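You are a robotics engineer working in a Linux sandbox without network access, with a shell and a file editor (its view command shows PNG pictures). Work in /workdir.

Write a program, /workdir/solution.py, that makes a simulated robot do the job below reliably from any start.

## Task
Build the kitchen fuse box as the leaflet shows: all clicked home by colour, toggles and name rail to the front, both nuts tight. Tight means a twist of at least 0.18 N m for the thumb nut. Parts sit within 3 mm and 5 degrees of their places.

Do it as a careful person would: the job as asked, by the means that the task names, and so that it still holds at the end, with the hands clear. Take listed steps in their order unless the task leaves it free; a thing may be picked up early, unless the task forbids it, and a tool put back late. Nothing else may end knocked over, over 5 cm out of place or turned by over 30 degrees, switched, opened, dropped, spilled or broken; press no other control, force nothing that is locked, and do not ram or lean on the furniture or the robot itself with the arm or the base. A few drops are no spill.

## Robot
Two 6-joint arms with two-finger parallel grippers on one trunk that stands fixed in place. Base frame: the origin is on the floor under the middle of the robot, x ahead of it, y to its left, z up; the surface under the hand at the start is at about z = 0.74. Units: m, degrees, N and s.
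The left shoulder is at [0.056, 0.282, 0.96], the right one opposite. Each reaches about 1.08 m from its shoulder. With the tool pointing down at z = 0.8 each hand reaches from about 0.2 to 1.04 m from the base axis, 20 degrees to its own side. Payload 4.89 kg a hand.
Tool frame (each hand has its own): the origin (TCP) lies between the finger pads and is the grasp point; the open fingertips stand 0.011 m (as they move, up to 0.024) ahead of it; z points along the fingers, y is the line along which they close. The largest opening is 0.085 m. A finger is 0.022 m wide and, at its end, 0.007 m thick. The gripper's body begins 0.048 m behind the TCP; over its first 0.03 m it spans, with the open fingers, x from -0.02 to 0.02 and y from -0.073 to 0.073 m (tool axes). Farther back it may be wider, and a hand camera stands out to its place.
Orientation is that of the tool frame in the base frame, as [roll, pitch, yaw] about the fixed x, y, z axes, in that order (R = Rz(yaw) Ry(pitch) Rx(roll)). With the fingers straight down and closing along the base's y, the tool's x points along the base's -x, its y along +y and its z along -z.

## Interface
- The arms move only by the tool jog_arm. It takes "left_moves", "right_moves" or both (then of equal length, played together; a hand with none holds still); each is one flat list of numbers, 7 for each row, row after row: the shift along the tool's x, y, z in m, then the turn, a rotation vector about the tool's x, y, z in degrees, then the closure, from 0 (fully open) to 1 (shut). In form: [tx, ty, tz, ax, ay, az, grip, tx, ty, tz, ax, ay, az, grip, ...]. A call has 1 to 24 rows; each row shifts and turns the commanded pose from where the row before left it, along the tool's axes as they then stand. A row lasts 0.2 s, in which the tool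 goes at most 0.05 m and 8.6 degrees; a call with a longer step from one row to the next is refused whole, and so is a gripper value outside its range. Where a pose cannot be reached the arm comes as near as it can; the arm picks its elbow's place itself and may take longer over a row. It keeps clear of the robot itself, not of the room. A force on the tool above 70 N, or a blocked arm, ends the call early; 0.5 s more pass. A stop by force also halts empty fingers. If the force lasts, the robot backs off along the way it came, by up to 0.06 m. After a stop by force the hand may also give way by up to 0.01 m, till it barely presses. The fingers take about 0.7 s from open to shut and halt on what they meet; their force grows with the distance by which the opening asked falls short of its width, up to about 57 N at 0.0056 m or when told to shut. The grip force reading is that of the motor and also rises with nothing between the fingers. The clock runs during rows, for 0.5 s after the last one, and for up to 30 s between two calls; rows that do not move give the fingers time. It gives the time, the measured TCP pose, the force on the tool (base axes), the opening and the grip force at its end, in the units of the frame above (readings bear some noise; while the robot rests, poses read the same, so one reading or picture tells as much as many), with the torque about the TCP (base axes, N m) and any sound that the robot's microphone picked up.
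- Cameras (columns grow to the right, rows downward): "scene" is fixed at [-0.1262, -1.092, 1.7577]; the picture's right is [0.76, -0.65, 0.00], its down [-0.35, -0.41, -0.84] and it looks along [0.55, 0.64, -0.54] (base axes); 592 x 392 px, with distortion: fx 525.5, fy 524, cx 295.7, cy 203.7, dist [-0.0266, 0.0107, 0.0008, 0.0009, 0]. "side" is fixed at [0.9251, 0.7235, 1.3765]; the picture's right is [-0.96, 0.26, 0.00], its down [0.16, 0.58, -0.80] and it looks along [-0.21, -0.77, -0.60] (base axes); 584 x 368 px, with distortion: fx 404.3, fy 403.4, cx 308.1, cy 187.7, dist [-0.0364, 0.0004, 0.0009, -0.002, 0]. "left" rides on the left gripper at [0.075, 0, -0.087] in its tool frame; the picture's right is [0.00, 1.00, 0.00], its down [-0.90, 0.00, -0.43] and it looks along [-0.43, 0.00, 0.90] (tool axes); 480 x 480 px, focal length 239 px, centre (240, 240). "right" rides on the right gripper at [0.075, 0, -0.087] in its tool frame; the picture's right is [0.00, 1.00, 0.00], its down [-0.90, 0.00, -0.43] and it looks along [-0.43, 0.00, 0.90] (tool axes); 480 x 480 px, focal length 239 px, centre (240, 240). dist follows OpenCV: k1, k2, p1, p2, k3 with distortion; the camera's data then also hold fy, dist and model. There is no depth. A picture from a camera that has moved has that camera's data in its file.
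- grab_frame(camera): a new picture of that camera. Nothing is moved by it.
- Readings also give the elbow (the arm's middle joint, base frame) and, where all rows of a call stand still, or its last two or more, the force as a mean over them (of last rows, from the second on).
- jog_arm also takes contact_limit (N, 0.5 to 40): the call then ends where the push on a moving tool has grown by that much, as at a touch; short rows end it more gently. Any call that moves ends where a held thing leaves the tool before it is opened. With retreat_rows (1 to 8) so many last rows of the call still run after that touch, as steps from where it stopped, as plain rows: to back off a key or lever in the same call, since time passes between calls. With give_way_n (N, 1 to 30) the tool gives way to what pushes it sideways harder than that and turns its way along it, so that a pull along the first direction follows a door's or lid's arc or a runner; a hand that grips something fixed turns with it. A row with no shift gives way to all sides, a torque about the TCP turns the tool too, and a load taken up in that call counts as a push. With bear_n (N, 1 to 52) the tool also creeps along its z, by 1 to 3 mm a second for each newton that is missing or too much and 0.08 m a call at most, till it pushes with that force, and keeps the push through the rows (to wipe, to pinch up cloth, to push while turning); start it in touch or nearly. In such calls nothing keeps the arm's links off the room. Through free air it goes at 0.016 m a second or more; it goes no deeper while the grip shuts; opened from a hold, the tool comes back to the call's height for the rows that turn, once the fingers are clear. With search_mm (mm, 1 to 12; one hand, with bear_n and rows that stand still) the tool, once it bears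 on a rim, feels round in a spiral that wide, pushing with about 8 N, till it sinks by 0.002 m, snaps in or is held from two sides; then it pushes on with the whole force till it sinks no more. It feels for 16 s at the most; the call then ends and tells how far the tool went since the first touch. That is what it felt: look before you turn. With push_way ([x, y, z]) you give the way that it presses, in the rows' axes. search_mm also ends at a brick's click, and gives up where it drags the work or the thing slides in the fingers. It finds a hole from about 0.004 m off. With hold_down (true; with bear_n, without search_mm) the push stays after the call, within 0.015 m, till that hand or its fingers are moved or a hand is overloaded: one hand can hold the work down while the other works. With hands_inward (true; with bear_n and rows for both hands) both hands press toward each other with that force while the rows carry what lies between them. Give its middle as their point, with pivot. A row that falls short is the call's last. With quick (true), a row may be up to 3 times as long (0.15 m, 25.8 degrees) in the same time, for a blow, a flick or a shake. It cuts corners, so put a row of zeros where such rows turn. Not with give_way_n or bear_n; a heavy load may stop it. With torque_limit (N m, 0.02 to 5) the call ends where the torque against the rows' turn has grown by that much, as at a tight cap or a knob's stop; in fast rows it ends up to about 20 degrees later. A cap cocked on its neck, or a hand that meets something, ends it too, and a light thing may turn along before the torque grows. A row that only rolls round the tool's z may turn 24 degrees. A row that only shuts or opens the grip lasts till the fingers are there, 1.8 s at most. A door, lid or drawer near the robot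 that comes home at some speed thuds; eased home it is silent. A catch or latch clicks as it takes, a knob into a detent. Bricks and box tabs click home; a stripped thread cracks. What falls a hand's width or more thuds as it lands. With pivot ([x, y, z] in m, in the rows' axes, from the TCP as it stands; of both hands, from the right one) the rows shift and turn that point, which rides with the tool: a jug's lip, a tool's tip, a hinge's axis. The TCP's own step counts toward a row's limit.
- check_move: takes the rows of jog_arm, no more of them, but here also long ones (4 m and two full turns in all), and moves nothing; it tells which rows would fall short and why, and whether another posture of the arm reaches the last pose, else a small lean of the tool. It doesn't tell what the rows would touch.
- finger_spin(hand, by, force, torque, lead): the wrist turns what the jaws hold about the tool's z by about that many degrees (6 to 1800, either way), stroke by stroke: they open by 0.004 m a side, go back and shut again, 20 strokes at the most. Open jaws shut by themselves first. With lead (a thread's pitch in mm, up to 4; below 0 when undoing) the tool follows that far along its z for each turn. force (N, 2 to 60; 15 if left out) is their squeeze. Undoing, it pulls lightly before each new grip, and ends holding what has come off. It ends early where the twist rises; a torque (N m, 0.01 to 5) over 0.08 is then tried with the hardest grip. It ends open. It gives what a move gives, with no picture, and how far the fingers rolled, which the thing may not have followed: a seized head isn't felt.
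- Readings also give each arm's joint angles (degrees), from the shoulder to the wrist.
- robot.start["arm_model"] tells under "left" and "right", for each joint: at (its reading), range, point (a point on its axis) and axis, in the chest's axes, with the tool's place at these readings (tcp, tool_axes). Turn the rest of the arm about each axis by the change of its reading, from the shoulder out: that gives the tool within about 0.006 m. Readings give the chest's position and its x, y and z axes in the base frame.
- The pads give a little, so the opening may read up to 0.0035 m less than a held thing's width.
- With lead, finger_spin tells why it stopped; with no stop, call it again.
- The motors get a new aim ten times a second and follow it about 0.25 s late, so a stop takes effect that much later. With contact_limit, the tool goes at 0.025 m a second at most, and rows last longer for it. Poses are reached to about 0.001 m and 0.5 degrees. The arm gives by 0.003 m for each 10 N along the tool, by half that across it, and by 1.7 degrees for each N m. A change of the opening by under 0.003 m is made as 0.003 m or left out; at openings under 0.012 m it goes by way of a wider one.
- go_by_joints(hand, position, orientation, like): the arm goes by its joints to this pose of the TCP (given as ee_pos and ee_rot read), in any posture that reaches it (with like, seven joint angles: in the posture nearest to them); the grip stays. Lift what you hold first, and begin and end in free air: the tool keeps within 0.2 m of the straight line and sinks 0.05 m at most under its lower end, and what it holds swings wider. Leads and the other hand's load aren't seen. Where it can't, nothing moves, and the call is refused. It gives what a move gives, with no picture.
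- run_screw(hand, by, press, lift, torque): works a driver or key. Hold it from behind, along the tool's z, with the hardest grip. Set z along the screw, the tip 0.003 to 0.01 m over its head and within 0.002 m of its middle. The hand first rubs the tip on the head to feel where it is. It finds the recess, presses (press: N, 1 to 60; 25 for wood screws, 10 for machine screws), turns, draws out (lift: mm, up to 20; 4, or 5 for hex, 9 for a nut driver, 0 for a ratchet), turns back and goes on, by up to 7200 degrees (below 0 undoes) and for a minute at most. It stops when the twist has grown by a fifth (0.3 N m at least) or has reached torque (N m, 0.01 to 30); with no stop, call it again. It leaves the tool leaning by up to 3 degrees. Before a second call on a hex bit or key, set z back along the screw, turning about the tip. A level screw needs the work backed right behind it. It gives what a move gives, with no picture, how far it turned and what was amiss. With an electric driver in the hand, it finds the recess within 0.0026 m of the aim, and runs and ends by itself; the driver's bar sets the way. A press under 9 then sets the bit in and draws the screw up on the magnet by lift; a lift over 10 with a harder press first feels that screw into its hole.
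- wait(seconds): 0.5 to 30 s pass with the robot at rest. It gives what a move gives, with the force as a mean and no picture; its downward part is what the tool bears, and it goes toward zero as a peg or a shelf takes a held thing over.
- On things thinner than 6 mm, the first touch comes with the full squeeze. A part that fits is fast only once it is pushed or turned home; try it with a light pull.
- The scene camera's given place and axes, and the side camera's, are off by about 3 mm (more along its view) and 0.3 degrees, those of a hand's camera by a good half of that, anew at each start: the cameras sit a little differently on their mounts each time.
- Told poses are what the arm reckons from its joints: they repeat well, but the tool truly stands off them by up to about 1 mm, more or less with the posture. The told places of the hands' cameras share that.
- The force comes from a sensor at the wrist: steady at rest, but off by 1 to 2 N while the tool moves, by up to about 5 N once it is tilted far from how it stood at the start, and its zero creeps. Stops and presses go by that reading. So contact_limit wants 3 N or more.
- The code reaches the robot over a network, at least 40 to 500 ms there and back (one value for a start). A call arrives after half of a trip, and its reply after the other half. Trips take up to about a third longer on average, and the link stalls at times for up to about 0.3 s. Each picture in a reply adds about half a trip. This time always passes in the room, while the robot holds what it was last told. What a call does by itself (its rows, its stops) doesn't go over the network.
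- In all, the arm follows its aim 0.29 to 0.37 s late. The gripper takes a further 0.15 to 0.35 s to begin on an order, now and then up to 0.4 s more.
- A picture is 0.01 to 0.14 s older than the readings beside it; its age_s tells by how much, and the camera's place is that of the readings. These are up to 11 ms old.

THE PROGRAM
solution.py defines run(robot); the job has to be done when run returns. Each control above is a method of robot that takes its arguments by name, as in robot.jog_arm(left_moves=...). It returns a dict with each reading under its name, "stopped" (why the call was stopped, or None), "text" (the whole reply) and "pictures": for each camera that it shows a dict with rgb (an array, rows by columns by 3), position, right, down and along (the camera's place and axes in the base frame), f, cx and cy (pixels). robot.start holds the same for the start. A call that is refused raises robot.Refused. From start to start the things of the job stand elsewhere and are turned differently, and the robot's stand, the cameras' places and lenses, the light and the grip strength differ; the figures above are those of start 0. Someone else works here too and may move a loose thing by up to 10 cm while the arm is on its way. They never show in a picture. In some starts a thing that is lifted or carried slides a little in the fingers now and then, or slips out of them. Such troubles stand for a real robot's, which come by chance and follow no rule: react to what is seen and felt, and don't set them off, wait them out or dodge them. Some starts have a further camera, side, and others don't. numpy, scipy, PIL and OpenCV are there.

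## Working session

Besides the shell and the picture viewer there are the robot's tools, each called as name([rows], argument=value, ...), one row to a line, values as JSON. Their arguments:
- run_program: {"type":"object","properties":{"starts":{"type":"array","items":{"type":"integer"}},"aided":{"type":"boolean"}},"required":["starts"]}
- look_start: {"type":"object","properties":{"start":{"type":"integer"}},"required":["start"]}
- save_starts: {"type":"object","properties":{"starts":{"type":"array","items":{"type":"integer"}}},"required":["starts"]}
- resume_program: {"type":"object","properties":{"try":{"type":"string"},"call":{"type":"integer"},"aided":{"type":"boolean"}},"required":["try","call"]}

Start 0 reads:
t: 0.0
left_ee_pos: [0.5848, 0.2695, 1.0023]
left_ee_rot: [180.0, 0.0, -180.0]
left_contact_force: [0.0, 0.0, 0.0]
left_moment: [0.0, 0.0, 0.0]
left_opening: 0.0851
left_grip_force: 0.0
left_joint angles: [1.8, 8.3, 0.0, 102.0, 110.3, 90.0, 1.8]
left_elbow: [0.1209, 0.411, 1.381]
right_ee_pos: [0.6687, -0.2176, 1.039]
right_ee_rot: [179.9, 0.0, 179.9]
right_contact_force: [0.0, 0.0, 0.0]
right_moment: [0.0, 0.0, 0.0]
right_opening: 0.0851
right_grip_force: 0.0
right_joint angles: [6.3, 19.7, 0.0, 81.9, 101.6, 89.9, 6.4]
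right_elbow: [0.2018, -0.3971, 1.3599]
chest position: [-0.0001, -0.0001, 0.96]
chest axes: [[1.0, -0.0002, 0.0], [0.0002, 1.0, 0.0], [0.0, 0.0, 1.0]]
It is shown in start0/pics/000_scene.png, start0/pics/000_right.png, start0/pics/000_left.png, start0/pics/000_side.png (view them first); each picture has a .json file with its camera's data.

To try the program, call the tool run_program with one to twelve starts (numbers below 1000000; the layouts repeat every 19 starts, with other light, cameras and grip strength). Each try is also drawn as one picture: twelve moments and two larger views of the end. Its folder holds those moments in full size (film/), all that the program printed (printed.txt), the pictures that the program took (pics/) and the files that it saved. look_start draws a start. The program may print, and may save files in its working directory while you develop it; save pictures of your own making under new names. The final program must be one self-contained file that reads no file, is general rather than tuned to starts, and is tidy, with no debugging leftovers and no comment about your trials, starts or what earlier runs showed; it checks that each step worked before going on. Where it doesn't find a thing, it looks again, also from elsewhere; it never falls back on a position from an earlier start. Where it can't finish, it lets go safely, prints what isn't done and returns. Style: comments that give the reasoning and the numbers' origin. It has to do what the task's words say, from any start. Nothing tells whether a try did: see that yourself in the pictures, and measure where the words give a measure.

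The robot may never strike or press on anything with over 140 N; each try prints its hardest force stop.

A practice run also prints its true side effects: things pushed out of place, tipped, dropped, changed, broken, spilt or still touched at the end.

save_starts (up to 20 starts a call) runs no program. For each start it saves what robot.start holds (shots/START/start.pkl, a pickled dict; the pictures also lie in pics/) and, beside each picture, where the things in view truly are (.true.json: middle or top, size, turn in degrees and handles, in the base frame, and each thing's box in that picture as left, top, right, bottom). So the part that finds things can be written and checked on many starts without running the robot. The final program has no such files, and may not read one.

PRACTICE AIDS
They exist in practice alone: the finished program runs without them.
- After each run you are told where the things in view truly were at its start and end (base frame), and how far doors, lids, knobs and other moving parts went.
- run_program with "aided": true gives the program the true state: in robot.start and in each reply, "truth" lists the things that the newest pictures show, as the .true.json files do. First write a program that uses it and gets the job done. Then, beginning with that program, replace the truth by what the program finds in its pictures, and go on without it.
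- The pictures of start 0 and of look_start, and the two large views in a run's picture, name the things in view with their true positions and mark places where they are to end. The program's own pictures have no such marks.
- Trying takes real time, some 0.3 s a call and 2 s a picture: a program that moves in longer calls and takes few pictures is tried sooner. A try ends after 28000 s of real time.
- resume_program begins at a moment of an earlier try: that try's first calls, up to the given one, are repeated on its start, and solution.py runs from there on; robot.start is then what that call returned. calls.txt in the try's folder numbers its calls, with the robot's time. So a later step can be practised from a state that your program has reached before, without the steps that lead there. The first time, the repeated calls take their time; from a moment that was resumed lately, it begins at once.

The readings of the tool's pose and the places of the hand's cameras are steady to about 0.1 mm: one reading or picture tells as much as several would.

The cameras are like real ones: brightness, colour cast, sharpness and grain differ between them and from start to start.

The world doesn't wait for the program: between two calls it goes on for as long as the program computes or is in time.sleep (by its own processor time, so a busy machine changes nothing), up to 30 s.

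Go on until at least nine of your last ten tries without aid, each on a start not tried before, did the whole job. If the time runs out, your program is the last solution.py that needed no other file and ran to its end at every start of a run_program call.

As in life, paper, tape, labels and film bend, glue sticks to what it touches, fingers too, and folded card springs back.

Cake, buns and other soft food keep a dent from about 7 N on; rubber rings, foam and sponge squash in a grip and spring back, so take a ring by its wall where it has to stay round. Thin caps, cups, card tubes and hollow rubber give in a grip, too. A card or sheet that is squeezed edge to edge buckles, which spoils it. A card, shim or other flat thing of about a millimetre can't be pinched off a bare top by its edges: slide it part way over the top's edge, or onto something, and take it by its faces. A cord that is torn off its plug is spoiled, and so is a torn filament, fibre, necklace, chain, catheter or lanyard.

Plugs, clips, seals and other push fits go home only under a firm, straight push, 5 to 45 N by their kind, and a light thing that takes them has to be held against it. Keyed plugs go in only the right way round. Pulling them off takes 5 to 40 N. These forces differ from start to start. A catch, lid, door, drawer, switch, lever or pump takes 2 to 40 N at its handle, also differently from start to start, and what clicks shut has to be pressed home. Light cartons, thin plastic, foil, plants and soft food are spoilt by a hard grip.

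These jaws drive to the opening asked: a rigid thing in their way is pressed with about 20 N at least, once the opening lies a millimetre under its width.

```bash
cd /workdir; ls -laR . | head -60; nproc; free -g; python3 -c "import cv2, scipy, numpy; print(cv2.__version__, scipy.__version__, numpy.__version__)"; python3 --version
```

```text
.:
total 16
drwxr-xr-x  4 agent agent 4096 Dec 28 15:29 .
drwxr-xr-x 22 root  root  4096 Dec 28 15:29 ..
drwxr-xr-x  2 agent agent 4096 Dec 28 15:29 pics
drwxr-xr-x  3 agent agent 4096 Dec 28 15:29 start0

./pics:
total 8
drwxr-xr-x 2 agent agent 4096 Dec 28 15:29 .
drwxr-xr-x 4 agent agent 4096 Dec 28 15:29 ..

./start0:
total 12
drwxr-xr-x 3 agent agent 4096 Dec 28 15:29 .
drwxr-xr-x 4 agent agent 4096 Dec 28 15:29 ..
drwxr-xr-x 2 agent agent 4096 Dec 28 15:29 pics

./start0/pics:
total 1264
drwxr-xr-x 2 agent agent   4096 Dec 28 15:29 .
drwxr-xr-x 3 agent agent   4096 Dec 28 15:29 ..
-rw-r--r-- 1 agent agent    195 Jan  1  1970 000_left.json
-rw-r--r-- 1 agent agent 246754 Jan  1  1970 000_left.png
-rw-r--r-- 1 agent agent    195 Jan  1  1970 000_right.json
-rw-r--r-- 1 agent agent 325511 Jan  1  1970 000_right.png
-rw-r--r-- 1 agent agent    275 Jan  1  1970 000_scene.json
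-rw-r--r-- 1 agent agent 346888 Jan  1  1970 000_scene.png
-rw-r--r-- 1 agent agent    276 Jan  1  1970 000_side.json
-rw-r--r-- 1 agent agent 343166 Jan  1  1970 000_side.png
2
               total        used        free      shared  buff/cache   available
Mem:               3           0           3           0           0           3
Swap:              0           0           0
4.12.0 1.16.1 2.3.5
Python 3.13.15
```

View /workdir/start0/pics/000_scene.png

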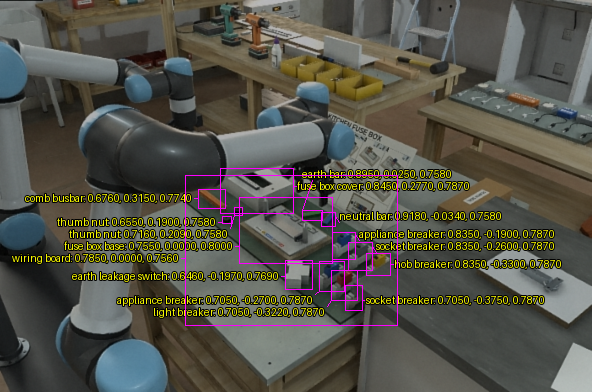

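View /workdir/start0/pics/000_right.png

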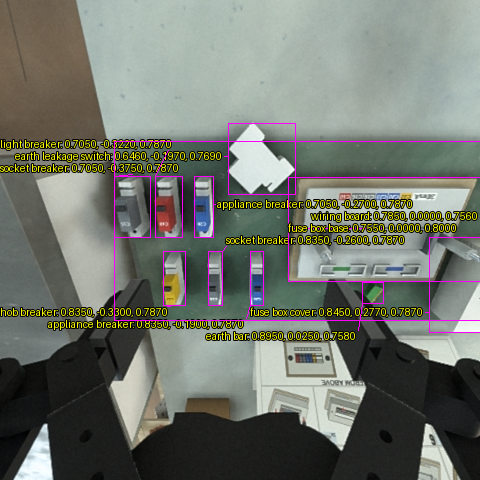

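View /workdir/start0/pics/000_left.png

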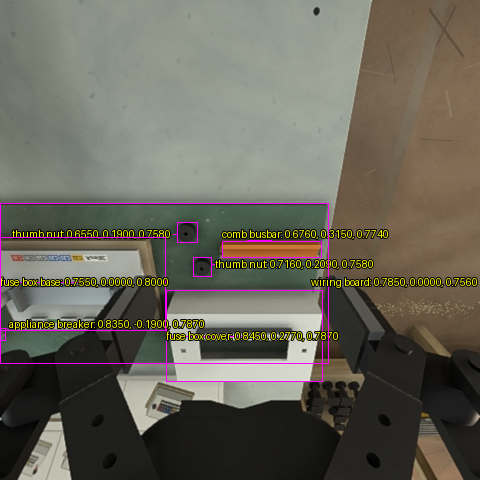

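View /workdir/start0/pics/000_side.png

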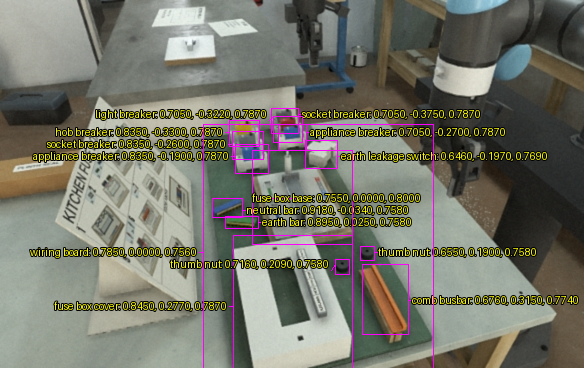

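save_starts(starts=[0,1,2,3,4,5,6,7,8,9,10,11,12,13,14,15,16,17,18])

```text
shots/0: start.pkl, pics/000_scene.true.json, pics/000_right.true.json, pics/000_left.true.json, pics/000_side.true.json
shots/1: start.pkl, pics/000_scene.true.json, pics/000_right.true.json, pics/000_left.true.json, pics/000_side.true.json
shots/2: start.pkl, pics/000_scene.true.json, pics/000_right.true.json, pics/000_left.true.json, pics/000_side.true.json
shots/3: start.pkl, pics/000_scene.true.json, pics/000_right.true.json, pics/000_left.true.json, pics/000_side.true.json
shots/4: start.pkl, pics/000_scene.true.json, pics/000_right.true.json, pics/000_left.true.json, pics/000_side.true.json
shots/5: start.pkl, pics/000_scene.true.json, pics/000_right.true.json, pics/000_left.true.json, pics/000_side.true.json
shots/6: start.pkl, pics/000_scene.true.json, pics/000_right.true.json, pics/000_left.true.json, pics/000_side.true.json
shots/7: start.pkl, pics/000_scene.true.json, pics/000_right.true.json, pics/000_left.true.json, pics/000_side.true.json
shots/8: start.pkl, pics/000_scene.true.json, pics/000_right.true.json, pics/000_left.true.json, pics/000_side.true.json
shots/9: start.pkl, pics/000_scene.true.json, pics/000_right.true.json, pics/000_left.true.json, pics/000_side.true.json
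shots/10: start.pkl, pics/000_scene.true.json, pics/000_right.true.json, pics/000_left.true.json, pics/000_side.true.json
shots/11: start.pkl, pics/000_scene.true.json, pics/000_right.true.json, pics/000_left.true.json, pics/000_side.true.json
shots/12: start.pkl, pics/000_scene.true.json, pics/000_right.true.json, pics/000_left.true.json, pics/000_side.true.json
shots/13: start.pkl, pics/000_scene.true.json, pics/000_right.true.json, pics/000_left.true.json, pics/000_side.true.json
shots/14: start.pkl, pics/000_scene.true.json, pics/000_right.true.json, pics/000_left.true.json, pics/000_side.true.json
shots/15: start.pkl, pics/000_scene.true.json, pics/000_right.true.json, pics/000_left.true.json, pics/000_side.true.json
shots/16: start.pkl, pics/000_scene.true.json, pics/000_right.true.json, pics/000_left.true.json, pics/000_side.true.json
shots/17: start.pkl, pics/000_scene.true.json, pics/000_right.true.json, pics/000_left.true.json, pics/000_side.true.json
shots/18: start.pkl, pics/000_scene.true.json, pics/000_right.true.json, pics/000_left.true.json, pics/000_side.true.json
```

```bash
cd /workdir; cat start0/pics/*.json; ls -R shots | head -40
```

```text
{"position": [0.5096, 0.2688, 1.0901], "right": [-0.0009, 1.0, 0.0008], "down": [0.9022, 0.0005, 0.4313], "along": [0.4313, 0.0011, -0.9022], "f": 239.1, "cx": 240.0, "cy": 240.0, "age_s": 0.034}{"position": [0.5931, -0.2179, 1.1262], "right": [0.0003, 1.0, 0.002], "down": [0.9023, -0.0011, 0.4311], "along": [0.4311, 0.0018, -0.9023], "f": 239.1, "cx": 240.0, "cy": 240.0, "age_s": 0.034}{"position": [-0.1262, -1.092, 1.7577], "right": [0.7577, -0.6526, 0.0], "down": [-0.3498, -0.4061, -0.8442], "along": [0.551, 0.6397, -0.536], "f": 525.5, "cx": 295.7, "cy": 203.7, "fy": 524.0, "dist": [-0.0266, 0.0107, 0.0008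, 0.0009, 0], "model": "radial", "age_s": 0.047}{"position": [0.9251, 0.7235, 1.3765], "right": [-0.9649, 0.2627, 0.0], "down": [0.1585, 0.5821, -0.7975], "along": [-0.2095, -0.7695, -0.6033], "f": 404.3, "cx": 308.1, "cy": 187.7, "fy": 403.4, "dist": [-0.0364, 0.0004, 0.0009, -0.002, 0], "model": "radial", "age_s": 0.049}shots:
0
1
10
11
12
13
14
15
16
17
18
2
3
4
5
6
7
8
9

shots/0:
pics
start.pkl

shots/0/pics:
000_left.json
000_left.png
000_left.true.json
000_right.json
000_right.png
000_right.true.json
000_scene.json
000_scene.png
000_scene.true.json
000_side.json
000_side.png
000_side.true.json

shots/1:
```

```bash
cd /workdir; cat shots/0/pics/000_scene.true.json; echo; python3 -c "
import pickle
d=pickle.load(open('shots/0/start.pkl','rb'))
for k,v in d.items():
    if k=='pictures':
        for c,p in v.items(): print(c,{a:(b if a!='rgb' else b.shape) for a,b in p.items()})
    else: print(k, repr(v))
"
```

```text
{"time_s": 0.0, "things": [{"name": "fuse box cover", "centre": [0.845, 0.277, 0.787], "size": [0.236, 0.156, 0.073], "yaw": -90.0, "tilt": 0, "foot_top_z": [0.751, 0.824], "box": [220, 168, 293, 213]}, {"name": "earth leakage switch", "centre": [0.646, -0.197, 0.769], "size": [0.035, 0.082, 0.073], "yaw": -78.0, "tilt": 90, "foot_top_z": [0.751, 0.786], "box": [285, 260, 312, 289]}, {"name": "hob breaker", "centre": [0.835, -0.33, 0.787], "size": [0.017, 0.082, 0.073], "yaw": -90.0, "tilt": 0, "foot_top_z": [0.751, 0.824], "box": [366, 253, 390, 275]}, {"name": "appliance breaker", "centre": [0.705, -0.27, 0.787], "size": [0.017, 0.082, 0.073], "yaw": -90.0, "tilt": 0, "foot_top_z": [0.751, 0.824], "box": [319, 261, 344, 291]}, {"name": "appliance breaker", "centre": [0.835, -0.19, 0.787], "size": [0.017, 0.082, 0.073], "yaw": -90.0, "tilt": 0, "foot_top_z":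 [0.751, 0.824], "box": [332, 232, 355, 259]}, {"name": "socket breaker", "centre": [0.705, -0.375, 0.787], "size": [0.017, 0.082, 0.073], "yaw": -90.0, "tilt": 0, "foot_top_z": [0.751, 0.824], "box": [345, 285, 362, 310]}, {"name": "socket breaker", "centre": [0.835, -0.26, 0.787], "size": [0.017, 0.082, 0.073], "yaw": -90.0, "tilt": 0, "foot_top_z": [0.751, 0.824], "box": [348, 242, 372, 270]}, {"name": "light breaker", "centre": [0.705, -0.322, 0.787], "size": [0.017, 0.082, 0.073], "yaw": -90.0, "tilt": 0, "foot_top_z": [0.751, 0.824], "box": [331, 270, 357, 300]}, {"name": "neutral bar", "centre": [0.918, -0.034, 0.758], "size": [0.07, 0.014, 0.022], "yaw": -159.0, "tilt": 90, "foot_top_z": [0.751, 0.765], "box": [321, 212, 335, 226]}, {"name": "earth bar", "centre": [0.895, 0.025, 0.758], "size": [0.07, 0.014, 0.022], "yaw": 158.0, "tilt": 90, "foot_top_z": [0.751, 0.765], "box": [302, 210, 322, 220]}, {"name": "comb busbar", "centre": [0.676, 0.315, 0.774], "size": [0.142, 0.026, 0.021], "yaw": -90.0, "tilt": 0, "foot_top_z": [0.764, 0.785], "box": [198, 189, 225, 208]}, {"name": "thumb nut", "centre": [0.655, 0.19, 0.758], "size": [0.027, 0.027, 0.014], "yaw": -90.0, "tilt": 0, "foot_top_z": [0.751, 0.765], "box": [222, 216, 231, 223]}, {"name": "thumb nut", "centre": [0.716, 0.209, 0.758], "size": [0.027, 0.027, 0.014], "yaw": 97.0, "tilt": 0, "foot_top_z": [0.751, 0.765], "box": [234, 207, 242, 215]}, {"name": "fuse box base", "centre": [0.755, 0.0, 0.8], "size": [0.26, 0.18, 0.099], "yaw": -90.0, "tilt": 0, "foot_top_z": [0.751, 0.85], "box": [239, 197, 332, 263]}, {"name": "wiring board", "centre": [0.785, 0.0, 0.756], "size": [0.8, 0.34, 0.032], "yaw": -90.0, "tilt": 0, "foot_top_z": [0.74, 0.772], "box": [185, 175, 397, 325]}]}
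stopped None
text 't: 0.0\nleft_ee_pos: [0.5848, 0.2695, 1.0023]\nleft_ee_rot: [180.0, 0.0, -180.0]\nleft_contact_force: [0.0, 0.0, 0.0]\nleft_moment: [0.0, 0.0, 0.0]\nleft_opening: 0.0851\nleft_grip_force: 0.0\nleft_joint angles: [1.8, 8.3, 0.0, 102.0, 110.3, 90.0, 1.8]\nleft_elbow: [0.1209, 0.411, 1.381]\nright_ee_pos: [0.6687, -0.2176, 1.039]\nright_ee_rot: [179.9, 0.0, 179.9]\nright_contact_force: [0.0, 0.0, 0.0]\nright_moment: [0.0, 0.0, 0.0]\nright_opening: 0.0851\nright_grip_force: 0.0\nright_joint angles: [6.3, 19.7, 0.0, 81.9, 101.6, 89.9, 6.4]\nright_elbow: [0.2018, -0.3971, 1.3599]\nchest position: [-0.0001, -0.0001, 0.96]\nchest axes: [[1.0, -0.0002, 0.0], [0.0002, 1.0, 0.0], [0.0, 0.0, 1.0]]'
t 0.0
left_ee_pos [0.5848, 0.2695, 1.0023]
left_ee_rot [180.0, 0.0, -180.0]
left_contact_force [0.0, 0.0, 0.0]
left_moment [0.0, 0.0, 0.0]
left_opening 0.0851
left_grip_force 0.0
left_joint angles [1.8, 8.3, 0.0, 102.0, 110.3, 90.0, 1.8]
left_elbow [0.1209, 0.411, 1.381]
right_ee_pos [0.6687, -0.2176, 1.039]
right_ee_rot [179.9, 0.0, 179.9]
right_contact_force [0.0, 0.0, 0.0]
right_moment [0.0, 0.0, 0.0]
right_opening 0.0851
right_grip_force 0.0
right_joint angles [6.3, 19.7, 0.0, 81.9, 101.6, 89.9, 6.4]
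right_elbow [0.2018, -0.3971, 1.3599]
chest position [-0.0001, -0.0001, 0.96]
chest axes [[1.0, -0.0002, 0.0], [0.0002, 1.0, 0.0], [0.0, 0.0, 1.0]]
scene {'position': array([-0.1262, -1.092 ,  1.7577]), 'right': array([ 0.7577, -0.6526,  0.    ]), 'down': array([-0.3498, -0.4061, -0.8442]), 'along': array([ 0.551 ,  0.6397, -0.536 ]), 'f': 525.5, 'cx': 295.7, 'cy': 203.7, 'fy': 524.0, 'dist': array([-0.0266,  0.0107,  0.0008,  0.0009,  0.    ]), 'model': 'radial', 'age_s': 0.047, 'rgb': (392, 592, 3)}
right {'position': array([ 0.5931, -0.2179,  1.1262]), 'right': array([3.e-04, 1.e+00, 2.e-03]), 'down': array([ 0.9023, -0.0011,  0.4311]), 'along': array([ 0.4311,  0.0018, -0.9023]), 'f': 239.1, 'cx': 240.0, 'cy': 240.0, 'age_s': 0.034, 'rgb': (480, 480, 3)}
left {'position': array([0.5096, 0.2688, 1.0901]), 'right': array([-9.e-04,  1.e+00,  8.e-04]), 'down': array([9.022e-01, 5.000e-04, 4.313e-01]), 'along': array([ 0.4313,  0.0011, -0.9022]), 'f': 239.1, 'cx': 240.0, 'cy': 240.0, 'age_s': 0.034, 'rgb': (480, 480, 3)}
side {'position': array([0.9251, 0.7235, 1.3765]), 'right': array([-0.9649,  0.2627,  0.    ]), 'down': array([ 0.1585,  0.5821, -0.7975]), 'along': array([-0.2095, -0.7695, -0.6033]), 'f': 404.3, 'cx': 308.1, 'cy': 187.7, 'fy': 403.4, 'dist': array([-0.0364,  0.0004,  0.0009, -0.002 ,  0.    ]), 'model': 'radial', 'age_s': 0.049, 'rgb': (368, 584, 3)}
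arm_model {'left': {'at': [1.77, 8.34, 0.0, 101.98, 110.31, 90.0, 1.77], 'range': [[-170.0, 170.0], [-95.0, 112.0], [0.0, 0.0], [2.0, 164.0], [-66.0, 273.0], [-170.0, 170.0], [-175.0, 175.0]], 'point': [[0.06, 0.42, 0.0], [0.0557, 0.2821, 0.0], [0.0557, 0.2821, 0.0], [0.1214, 0.4111, 0.4205], [0.4888, 0.3997, 0.2844], [0.4849, 0.2728, 0.2844], [0.5848, 0.2697, 0.1844]], 'axis': [[0.0, 0.0, -1.0], [0.0309, 0.9995, 0.0], [0.0, 0.0, 0.0], [0.0309, 0.9995, 0.0], [-0.0309, -0.9995, 0.0], [0.9995, -0.0309, -0.0002], [0.0002, -0.0001, 1.0]], 'slides': [False, False, False, False, False, False, False], 'tcp': [0.5848, 0.2697, 0.0423], 'tool_axes': [[-1.0, 0.0001, 0.0002], [0.0001, 1.0, 0.0001], [-0.0002, 0.0001, -1.0]]}, 'right': {'at': [6.31, 19.72, 0.0, 81.93, 101.64, 89.94, 6.39], 'range': [[-170.0, 170.0], [-95.0, 112.0], [0.0, 0.0], [2.0, 164.0], [-66.0, 273.0], [-170.0, 170.0], [-175.0, 175.0]], 'point': [[0.06, -0.42, 0.0], [0.0448, -0.2828, 0.0], [0.0448, -0.2828, 0.0], [0.2018, -0.3973, 0.4001], [0.5834, -0.3551, 0.3209], [0.5694, -0.2288, 0.3209], [0.6688, -0.2177, 0.2209]], 'axis': [[0.0, 0.0, 1.0], [-0.11, 0.9939, 0.0], [0.0, 0.0, 0.0], [-0.11, 0.9939, 0.0], [0.11, -0.9939, 0.0], [-0.9939, -0.11, 0.0002], [-0.0003, 0.0009, -1.0]], 'slides': [False, False, False, False, False, False, False], 'tcp': [0.6687, -0.2176, 0.0789], 'tool_axes': [[-1.0, 0.0014, 0.0003], [0.0014, 1.0, 0.0009], [-0.0003, 0.0009, -1.0]]}}
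```

```bash
cd /workdir; mkdir -p tmp; python3 -c "
import cv2, numpy as np
for c in ['scene','right','left','side']:
    ims=[cv2.imread(f'shots/{i}/pics/000_{c}.png') for i in range(19)]
    print(c,[im.shape[:2] for im in ims])
    ims=[cv2.resize(im,(480,int(480*ims[0].shape[0]/ims[0].shape[1]))) for im in ims]
    ims.append(ims[0]*0)
    rows=[np.hstack(ims[i*4:i*4+4]) for i in range(5)]
    cv2.imwrite(f'tmp/all_{c}.png',np.vstack(rows))
"
```

```text
scene [(392, 592), (392, 592), (392, 592), (392, 592), (392, 592), (392, 592), (392, 592), (392, 592), (392, 592), (392, 592), (392, 592), (392, 592), (392, 592), (392, 592), (392, 592), (392, 592), (392, 592), (392, 592), (392, 592)]
right [(480, 480), (480, 480), (480, 480), (480, 480), (480, 480), (480, 480), (480, 480), (480, 480), (480, 480), (480, 480), (480, 480), (480, 480), (480, 480), (480, 480), (480, 480), (480, 480), (480, 480), (480, 480), (480, 480)]
left [(480, 480), (480, 480), (480, 480), (480, 480), (480, 480), (480, 480), (480, 480), (480, 480), (480, 480), (480, 480), (480, 480), (480, 480), (480, 480), (480, 480), (480, 480), (480, 480), (480, 480), (480, 480), (480, 480)]
side [(368, 584), (368, 584), (368, 584), (368, 584), (368, 584), (368, 584), (368, 584), (368, 584), (368, 584), (368, 584), (368, 584), (368, 584), (368, 584), (368, 584), (368, 584), (368, 584), (368, 584), (368, 584), (368, 584)]
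```

View /workdir/tmp/all_scene.png

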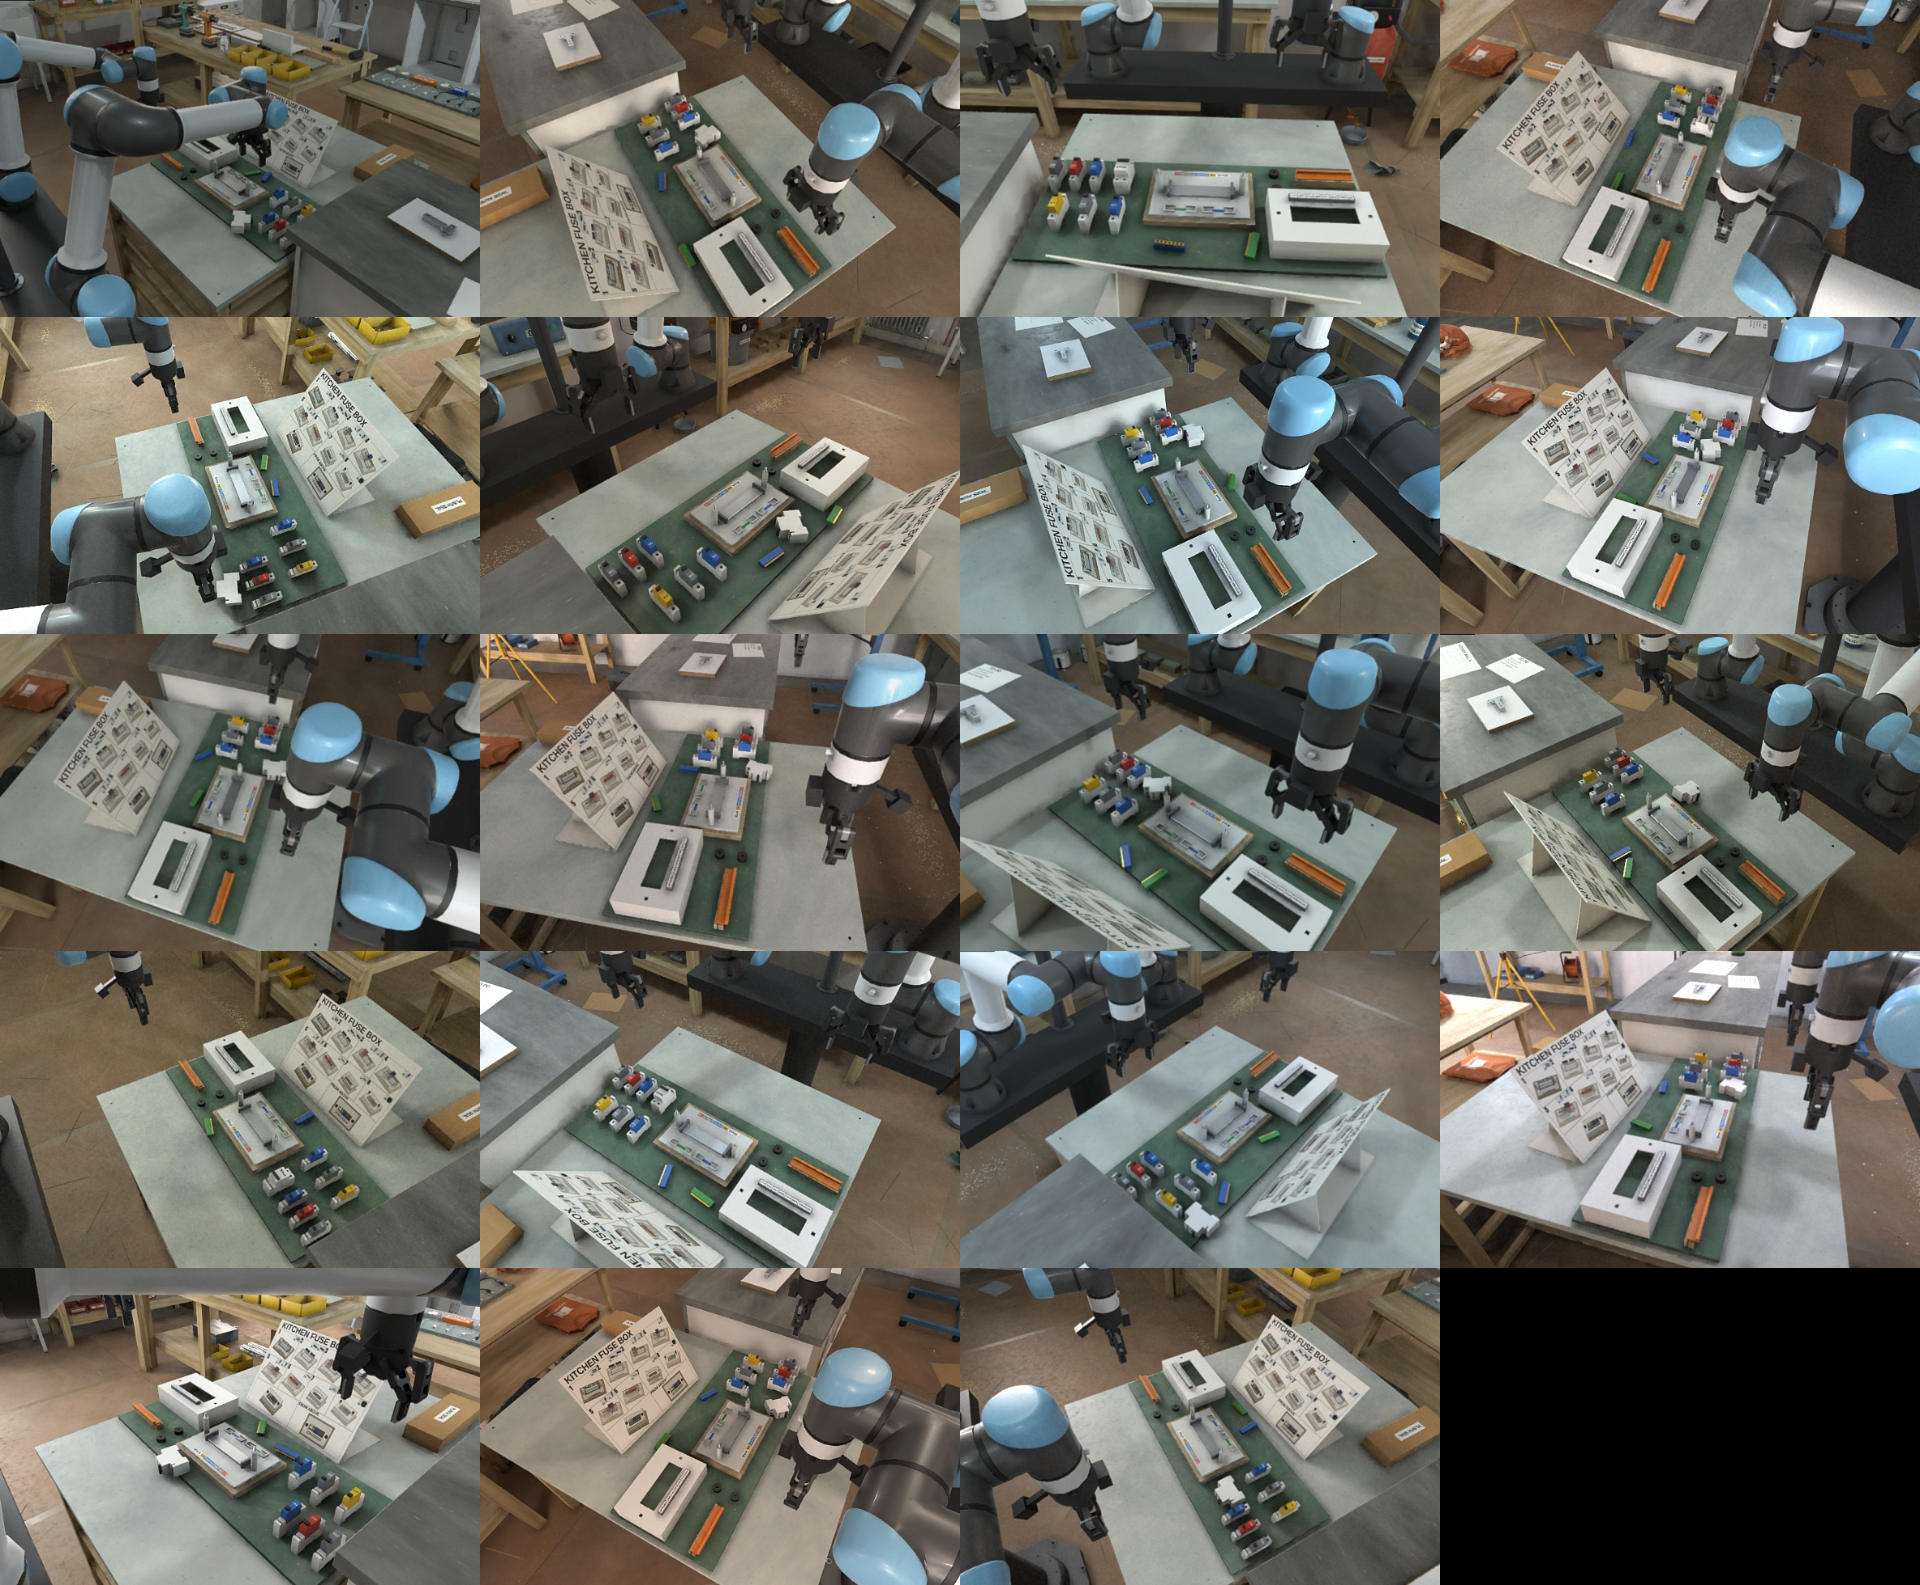

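```bash
cd /workdir; cat > tmp/tab.py <<'E'
import json,glob,collections,pickle
allt={}
for i in range(19):
    th={}
    for f in glob.glob(f'shots/{i}/pics/*.true.json'):
        for t in json.load(open(f))['things']:
            th[(t['name'],tuple(t['centre']))]=t
    allt[i]=list(th.values())
names=sorted({t['name'] for v in allt.values() for t in v})
print(names)
for n in ['wiring board','fuse box base','earth leakage switch','earth bar','neutral bar']:
    print(n)
    for i in range(19):
        for t in allt[i]:
            if t['name']==n: print(' ',i,t['centre'],t['yaw'],t['tilt'],t['foot_top_z'],t['size'] if n.startswith('w') else '', {k:v for k,v in t.items() if k not in('name','centre','size','yaw','tilt','foot_top_z','box')} or '')
import numpy as np
print('in base frame of box')
for i in range(19):
    b=[t for t in allt[i] if t['name']=='fuse box base'][0]
    a=np.radians(b['yaw']); R=np.array([[np.cos(a),np.sin(a)],[-np.sin(a),np.cos(a)]])
    s=''
    for t in sorted(allt[i],key=lambda t:t['name']):
        if t['name'] in('fuse box base','earth leakage switch','earth bar','neutral bar'): continue
        p=R@(np.array(t['centre'][:2])-b['centre'][:2])*1000
        s+=f" {t['name'][:3]}({p[0]:.0f},{p[1]:.0f},{(t['yaw']-b['yaw']+180)%360-180:.0f}{','+str(t['tilt']) if t['tilt'] else ''})"
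    print(i,s)
for i in range(19):
    d=pickle.load(open(f'shots/{i}/start.pkl','rb'))
    print(i,d['left_ee_pos'],d['right_ee_pos'],d['left_ee_rot'],d['chest position'],list(d['pictures']), d['pictures']['left']['f'],d['pictures']['right']['f'])
E
python3 tmp/tab.py
```

```text
['appliance breaker', 'comb busbar', 'earth bar', 'earth leakage switch', 'fuse box base', 'fuse box cover', 'hob breaker', 'light breaker', 'neutral bar', 'socket breaker', 'thumb nut', 'wiring board']
wiring board
  0 [0.785, 0.0, 0.756] -90.0 0 [0.74, 0.772] [0.8, 0.34, 0.032] 
  1 [0.785, 0.05, 0.756] -90.0 0 [0.74, 0.772] [0.8, 0.34, 0.032] 
  2 [0.685, -0.05, 0.756] -90.0 0 [0.74, 0.772] [0.8, 0.34, 0.032] 
  3 [0.785, -0.05, 0.756] -90.0 0 [0.74, 0.772] [0.8, 0.34, 0.032] 
  4 [0.835, -0.05, 0.756] -90.0 0 [0.74, 0.772] [0.8, 0.34, 0.032] 
  6 [0.685, -0.05, 0.756] -90.0 0 [0.74, 0.772] [0.8, 0.34, 0.032] 
  8 [0.735, 0.05, 0.756] -90.0 0 [0.74, 0.772] [0.8, 0.34, 0.032] 
  10 [0.685, 0.05, 0.756] -90.0 0 [0.74, 0.772] [0.8, 0.34, 0.032] 
  11 [0.685, 0.05, 0.756] -90.0 0 [0.74, 0.772] [0.8, 0.34, 0.032] 
  14 [0.735, 0.05, 0.756] -90.0 0 [0.74, 0.772] [0.8, 0.34, 0.032] 
  15 [0.835, -0.1, 0.756] -90.0 0 [0.74, 0.772] [0.8, 0.34, 0.032] 
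  17 [0.785, 0.0, 0.756] -90.0 0 [0.74, 0.772] [0.8, 0.34, 0.032] 
  18 [0.885, -0.05, 0.756] -90.0 0 [0.74, 0.772] [0.8, 0.34, 0.032] 
fuse box base
  0 [0.755, 0.0, 0.8] -90.0 0 [0.751, 0.85]  
  1 [0.755, 0.05, 0.8] -90.0 0 [0.751, 0.85]  
  2 [0.655, -0.05, 0.8] -90.0 0 [0.751, 0.85]  
  3 [0.755, -0.05, 0.8] -90.0 0 [0.751, 0.85]  
  4 [0.805, -0.05, 0.8] -90.0 0 [0.751, 0.85]  
  5 [0.705, 0.1, 0.8] -90.0 0 [0.751, 0.85]  
  6 [0.655, -0.05, 0.8] -90.0 0 [0.751, 0.85]  
  7 [0.805, 0.1, 0.8] -90.0 0 [0.751, 0.85]  
  8 [0.705, 0.05, 0.8] -90.0 0 [0.751, 0.85]  
  10 [0.655, 0.05, 0.8] -90.0 0 [0.751, 0.85]  
  11 [0.655, 0.05, 0.8] -90.0 0 [0.751, 0.85]  
  14 [0.705, 0.05, 0.8] -90.0 0 [0.751, 0.85]  
  15 [0.805, -0.1, 0.8] -90.0 0 [0.751, 0.85]  
  16 [0.655, -0.05, 0.8] -90.0 0 [0.751, 0.85]  
  17 [0.755, 0.0, 0.8] -90.0 0 [0.751, 0.85]  
  18 [0.855, -0.05, 0.8] -90.0 0 [0.751, 0.85]  
earth leakage switch
  0 [0.646, -0.197, 0.769] -78.0 90 [0.751, 0.786]  
  1 [0.685, -0.136, 0.769] -90.0 90 [0.751, 0.786]  
  2 [0.605, -0.25, 0.787] -90.0 0 [0.751, 0.824]  
  3 [0.705, -0.25, 0.787] -90.0 0 [0.751, 0.824]  
  4 [0.661, -0.361, 0.769] -177.0 90 [0.751, 0.786]  
  5 [0.844, 0.134, 0.769] -134.0 90 [0.751, 0.786]  
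  6 [0.521, -0.296, 0.769] 168.0 90 [0.751, 0.786]  
  7 [0.78, -0.095, 0.769] -161.0 90 [0.751, 0.786]  
  8 [0.596, -0.113, 0.769] 109.0 90 [0.751, 0.786]  
  9 [0.747, -0.269, 0.769] 84.0 90 [0.751, 0.786]  
  10 [0.602, -0.145, 0.769] 38.0 90 [0.751, 0.786]  
  11 [0.506, -0.033, 0.767] 180.0 91 [0.739, 0.794]  
  12 [0.755, -0.15, 0.787] -90.0 0 [0.751, 0.824]  
  13 [0.755, -0.2, 0.787] -90.0 0 [0.751, 0.824]  
  14 [0.879, -0.266, 0.769] -83.0 90 [0.751, 0.786]  
  15 [0.736, -0.318, 0.769] -117.0 90 [0.751, 0.786]  
  16 [0.513, 0.019, 0.769] -175.0 90 [0.751, 0.786]  
  17 [0.664, -0.177, 0.769] 130.0 90 [0.751, 0.786]  
  18 [0.818, -0.25, 0.769] 176.0 90 [0.751, 0.786]  
earth bar
  0 [0.895, 0.025, 0.758] 158.0 90 [0.751, 0.765]  
  1 [0.948, 0.21, 0.758] 90.0 90 [0.751, 0.765]  
  2 [0.798, 0.071, 0.758] -13.0 90 [0.751, 0.765]  
  3 [0.906, 0.055, 0.758] 92.0 90 [0.751, 0.765]  
  4 [0.931, 0.031, 0.758] 63.0 90 [0.751, 0.765]  
  5 [0.903, 0.262, 0.758] 100.0 90 [0.751, 0.765]  
  6 [0.51, -0.048, 0.757] 53.0 75 [0.74, 0.774]  
  7 [0.959, 0.217, 0.758] 169.0 90 [0.751, 0.765]  
  8 [0.824, 0.074, 0.758] 83.0 90 [0.751, 0.765]  
  9 [1.044, -0.067, 0.758] 118.0 90 [0.751, 0.765]  
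  10 [0.83, 0.072, 0.758] -9.0 90 [0.751, 0.765]  
  11 [0.835, 0.088, 0.758] 48.0 90 [0.751, 0.765]  
  12 [0.681, 0.134, 0.758] 71.0 90 [0.751, 0.765]  
  13 [0.952, 0.091, 0.758] 87.0 90 [0.751, 0.765]  
  14 [0.838, 0.104, 0.758] -111.0 90 [0.751, 0.765]  
  15 [0.973, -0.048, 0.758] -13.0 90 [0.751, 0.765]  
  16 [0.816, -0.008, 0.758] -141.0 90 [0.751, 0.765]  
  17 [0.952, 0.13, 0.758] -90.0 90 [0.751, 0.765]  
  18 [1.037, 0.027, 0.758] -82.0 90 [0.751, 0.765]  
neutral bar
  0 [0.918, -0.034, 0.758] -159.0 90 [0.751, 0.765]  
  1 [0.899, -0.046, 0.758] -115.0 90 [0.751, 0.765]  
  2 [0.81, -0.11, 0.762] -96.0 0 [0.751, 0.773]  
  3 [0.945, -0.126, 0.758] 97.0 90 [0.751, 0.765]  
  4 [0.925, -0.084, 0.758] -106.0 90 [0.751, 0.765]  
  5 [0.868, 0.033, 0.758] 83.0 90 [0.751, 0.765]  
  6 [0.786, -0.121, 0.758] 94.0 90 [0.751, 0.765]  
  7 [0.974, 0.02, 0.758] 161.0 90 [0.751, 0.765]  
  8 [0.871, -0.111, 0.758] 48.0 90 [0.751, 0.765]  
  9 [0.989, -0.259, 0.758] -2.0 90 [0.751, 0.765]  
  10 [0.832, -0.031, 0.758] 55.0 90 [0.751, 0.765]  
  11 [0.824, 0.032, 0.758] 177.0 90 [0.751, 0.765]  
  12 [0.962, 0.016, 0.758] -176.0 90 [0.751, 0.765]  
  13 [0.957, -0.032, 0.758] 19.0 90 [0.751, 0.765]  
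  14 [0.867, -0.146, 0.758] 119.0 90 [0.751, 0.765]  
  15 [0.977, -0.261, 0.758] 101.0 90 [0.751, 0.765]  
  16 [0.785, -0.143, 0.758] -82.0 90 [0.751, 0.765]  
  17 [0.921, -0.123, 0.758] 65.0 90 [0.751, 0.765]  
  18 [1.017, -0.064, 0.758] -172.0 90 [0.751, 0.765]  
in base frame of box
0  app(270,-50,0) app(190,80,0) com(-315,-79,0) fus(-277,90,0) hob(330,80,0) lig(322,-50,0) soc(375,-50,0) soc(260,80,0) thu(-190,-100,0) thu(-209,-39,-173) wir(0,30,0)
1  app(270,-50,0) app(190,80,0) com(-315,-79,0) fus(-277,90,0) hob(330,80,0) lig(322,-50,0) soc(375,-50,0) soc(260,80,0) thu(-190,-100,0) thu(-199,-21,-22) wir(0,30,0)
2  app(270,-50,0) app(190,80,0) com(-315,-79,0) fus(-277,90,0) hob(330,80,0) lig(322,-50,0) soc(375,-50,0) soc(260,80,0) thu(-190,-100,0) thu(-190,-40,0) wir(0,30,0)
3  app(270,-50,0) app(190,80,0) com(-315,-79,0) fus(-277,90,0) hob(330,80,0) lig(322,-50,0) soc(375,-50,0) soc(260,80,0) thu(-190,-100,0) thu(-186,-24,-32) wir(0,30,0)
4  app(270,-50,0) app(190,80,0) com(-315,-79,0) fus(-277,90,0) hob(330,80,0) lig(322,-50,0) soc(375,-50,0) soc(260,80,0) thu(-190,-100,0) thu(-190,-40,0) wir(0,30,0)
5  app(270,-50,0) app(190,80,0) com(-315,-79,0) fus(-277,90,0) hob(330,80,0) lig(322,-50,0) soc(375,-50,0) soc(260,80,0) thu(-190,-100,0) thu(-190,-40,0)
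6  app(270,-50,0) app(190,80,0) com(-315,-79,0) fus(-277,90,0) hob(330,80,0) lig(322,-50,0) soc(375,-50,0) soc(260,80,0) thu(-190,-100,0) thu(-183,-48,-53) wir(0,30,0)
7  app(270,-50,0) app(190,80,0) com(-315,-79,0) fus(-277,90,0) hob(330,80,0) lig(322,-50,0) soc(375,-50,0) soc(260,80,0) thu(-190,-100,0) thu(-190,-40,0)
8  app(270,-50,0) app(190,80,0) com(-315,-79,0) fus(-277,90,0) hob(330,80,0) lig(322,-50,0) soc(375,-50,0) soc(260,80,0) thu(-190,-100,0) thu(-190,-40,0) wir(0,30,0)Traceback (most recent call last):
  File "/workdir/tmp/tab.py", line 19, in <module>
    b=[t for t in allt[i] if t['name']=='fuse box base'][0]
      ~~~~~~~~~~~~~~~~~~~~~~~~~~~~~~~~~~~~~~~~~~~~~~~~~~^^^
IndexError: list index out of range
```

```bash
cd /workdir; python3 - <<'E'
import re
s=open('tmp/tab.py').read()
s=s.replace("b=[t for t in allt[i] if t['name']=='fuse box base'][0]","b=[t for t in allt[i] if t['name']=='fuse box cover'][0]; b=dict(b); b['centre']=[b['centre'][0]-0.09,b['centre'][1]-0.277,0]; print(b['centre'])")
s=s.replace("for n in ['wiring board','fuse box base','earth leakage switch','earth bar','neutral bar']:","for n in []:")
s=s.replace("if t['name'] in('fuse box base','earth leakage switch','earth bar','neutral bar'): continue","if t['name'] not in('thumb nut','earth leakage switch','earth bar','neutral bar','comb busbar'): continue")
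exec(s)
E
```

```text
['appliance breaker', 'comb busbar', 'earth bar', 'earth leakage switch', 'fuse box base', 'fuse box cover', 'hob breaker', 'light breaker', 'neutral bar', 'socket breaker', 'thumb nut', 'wiring board']
in base frame of box
[0.755, 0.0, 0]
0  com(-315,-79,0) ear(-25,140,-112,90) ear(197,-109,12,90) neu(34,163,-69,90) thu(-190,-100,0) thu(-209,-39,-173)
[0.755, 0.04999999999999999, 0]
1  com(-315,-79,0) ear(-160,193,-180,90) ear(186,-70,0,90) neu(96,144,-25,90) thu(-190,-100,0) thu(-199,-21,-22)
[0.655, -0.05000000000000002, 0]
2  com(-315,-79,0) ear(-121,143,77,90) ear(200,-50,0) neu(60,155,-6) thu(-190,-100,0) thu(-190,-40,0)
[0.755, -0.05000000000000002, 0]
3  com(-315,-79,0) ear(-105,151,-178,90) ear(200,-50,0) neu(76,190,-173,90) thu(-190,-100,0) thu(-186,-24,-32)
[0.805, -0.05000000000000002, 0]
4  com(-315,-79,0) ear(-81,126,153,90) ear(311,-144,-87,90) neu(34,120,-16,90) thu(-190,-100,0) thu(-190,-40,0)
[0.7050000000000001, 0.09999999999999998, 0]
5  com(-315,-79,0) ear(-162,198,-170,90) ear(-34,139,-44,90) neu(67,163,173,90) thu(-190,-100,0) thu(-190,-40,0)
[0.655, -0.05000000000000002, 0]
6  com(-315,-79,0) ear(-2,-145,143,75) ear(246,-134,-102,90) neu(71,131,-176,90) thu(-190,-100,0) thu(-183,-48,-53)
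[0.805, 0.09999999999999998, 0]
7  com(-315,-79,0) ear(-117,154,-101,90) ear(195,-25,-71,90) neu(80,169,-109,90) thu(-190,-100,0) thu(-190,-40,0)
[0.7050000000000001, 0.04999999999999999, 0]
8  com(-315,-79,0) ear(-24,119,173,90) ear(163,-109,-161,90) neu(161,166,138,90) thu(-190,-100,0) thu(-190,-40,0)
[0.855, -0.10000000000000003, 0]
9  com(-315,-79,0) ear(-33,189,-152,90) ear(169,-108,174,90) neu(159,134,88,90) thu(-190,-100,0) thu(-190,-40,0)
[0.655, 0.04999999999999999, 0]
10  com(-315,-79,0) ear(-22,175,81,90) ear(195,-53,128,90) neu(81,177,145,90) thu(-190,-100,0) thu(-190,-40,0)
[0.655, 0.04999999999999999, 0]
11  com(-315,-79,0) ear(-38,180,138,90) ear(83,-149,-90,91) neu(18,169,-93,90) thu(-190,-100,0) thu(-190,-40,0)
[0.805, 0.04999999999999999, 0]
12  com(-315,-79,0) ear(-84,-124,161,90) ear(200,-50,0) neu(34,157,-86,90) thu(-190,-100,0) thu(-192,-29,74)
[0.805, 0.0, 0]
13  com(-315,-79,0) ear(-91,147,177,90) ear(200,-50,0) neu(32,152,109,90) thu(-190,-100,0) thu(-174,-40,16)
[0.7050000000000001, 0.04999999999999999, 0]
14  com(-315,-79,0) ear(-54,133,-21,90) ear(316,174,7,90) neu(196,162,-151,90) thu(-190,-100,0) thu(-190,-40,0)
[0.805, -0.10000000000000003, 0]
15  com(-315,-79,0) ear(-52,168,77,90) ear(218,-69,-27,90) neu(161,172,-169,90) thu(-190,-100,0) thu(-204,-42,-99)
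[0.655, -0.05000000000000002, 0]
16  com(-315,-79,0) ear(-42,161,-51,90) ear(-69,-142,-85,90) neu(93,130,8,90) thu(-190,-100,0) thu(-190,-40,0)
[0.755, 0.0, 0]
17  com(-315,-79,0) ear(-130,197,0,90) ear(177,-91,-140,90) neu(123,166,155,90) thu(-190,-100,0) thu(-190,-40,0)
[0.855, -0.05000000000000002, 0]
18  com(-315,-79,0) ear(-77,182,8,90) ear(200,-37,-94,90) neu(14,162,-82,90) thu(-190,-100,0) thu(-189,-26,126)
0 [0.5848, 0.2695, 1.0023] [0.6687, -0.2176, 1.039] [180.0, 0.0, -180.0] [-0.0001, -0.0001, 0.96] ['scene', 'right', 'left', 'side'] 239.1 239.1
1 [0.704, 0.3452, 1.0111] [0.5316, -0.1797, 1.0686] [180.0, 0.0, -180.0] [0.0, -0.0, 0.9599] ['scene', 'right', 'left', 'side'] 239.1 239.1
2 [0.5364, 0.1629, 1.0736] [0.6807, -0.3886, 1.0681] [-179.9, 0.1, -180.0] [0.0002, -0.0001, 0.9601] ['scene', 'right', 'left', 'side'] 239.1 239.1
3 [0.5353, 0.1665, 1.0184] [0.5177, -0.2147, 1.0663] [-180.0, 0.0, 180.0] [-0.0, -0.0, 0.9599] ['scene', 'right', 'left', 'side'] 239.1 239.1
4 [0.6635, 0.2001, 0.9972] [0.6151, -0.3645, 1.03] [-180.0, 0.0, -180.0] [-0.0001, -0.0001, 0.96] ['scene', 'right', 'left', 'side'] 239.1 239.1
5 [0.6521, 0.4063, 1.0804] [0.5439, -0.1332, 1.0856] [180.0, 0.0, 180.0] [0.0, 0.0002, 0.96] ['scene', 'right', 'left', 'side'] 239.1 239.1
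6 [0.6325, 0.2414, 1.0418] [0.5421, -0.3193, 1.059] [180.0, 0.0, -180.0] [-0.0002, 0.0001, 0.96] ['scene', 'right', 'left', 'side'] 239.1 239.1
7 [0.5719, 0.2856, 1.0689] [0.604, -0.1963, 1.0212] [180.0, 0.0, -180.0] [-0.0001, -0.0, 0.9599] ['scene', 'right', 'left', 'side'] 239.1 239.1
8 [0.4977, 0.2574, 1.098] [0.6338, -0.1745, 1.0698] [180.0, 0.0, -180.0] [0.0001, -0.0001, 0.96] ['scene', 'right', 'left', 'side'] 239.1 239.1
9 [0.6022, 0.2184, 1.0181] [0.6622, -0.4469, 1.0926] [-180.0, 0.0, 180.0] [-0.0001, -0.0002, 0.96] ['scene', 'right', 'left', 'side'] 239.1 239.1
10 [0.7025, 0.3388, 1.0407] [0.6062, -0.2191, 1.0096] [180.0, 0.0, 180.0] [-0.0, -0.0001, 0.96] ['scene', 'right', 'left', 'side'] 239.1 239.1
11 [0.5828, 0.3362, 1.0599] [0.5405, -0.1485, 1.1049] [-180.0, 0.0, -180.0] [-0.0001, 0.0002, 0.9599] ['scene', 'right', 'left', 'side'] 239.1 239.1
12 [0.5994, 0.3793, 1.0714] [0.3975, -0.5938, 1.0375] [180.0, 0.0, 179.9] [0.0001, -0.0, 0.96] ['scene', 'right', 'left', 'side'] 239.1 239.1
13 [0.581, 0.2529, 1.0897] [0.6762, -0.3494, 1.048] [-180.0, 0.0, 179.9] [-0.0003, 0.0001, 0.9601] ['scene', 'right', 'left', 'side'] 239.1 239.1
14 [0.6331, 0.3602, 1.068] [0.5948, -0.182, 1.096] [-180.0, 0.1, 180.0] [-0.0, -0.0001, 0.9602] ['scene', 'right', 'left', 'side'] 239.1 239.1
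15 [0.5512, 0.1021, 1.0182] [0.5937, -0.2761, 0.9985] [180.0, 0.0, -180.0] [0.0, 0.0003, 0.9601] ['scene', 'right', 'left', 'side'] 239.1 239.1
16 [0.5223, 0.2031, 1.102] [0.66, -0.4069, 1.0856] [180.0, 0.0, 180.0] [-0.0001, -0.0001, 0.96] ['scene', 'right', 'left', 'side'] 239.1 239.1
17 [0.5111, 0.2281, 1.075] [0.6818, -0.2788, 1.0472] [179.9, -0.1, 179.9] [-0.0001, 0.0, 0.9601] ['scene', 'right', 'left', 'side'] 239.1 239.1
18 [0.6897, 0.2197, 1.0151] [0.4907, -0.271, 1.0667] [-180.0, 0.0, -180.0] [0.0001, 0.0, 0.96] ['scene', 'right', 'left', 'side'] 239.1 239.1
```

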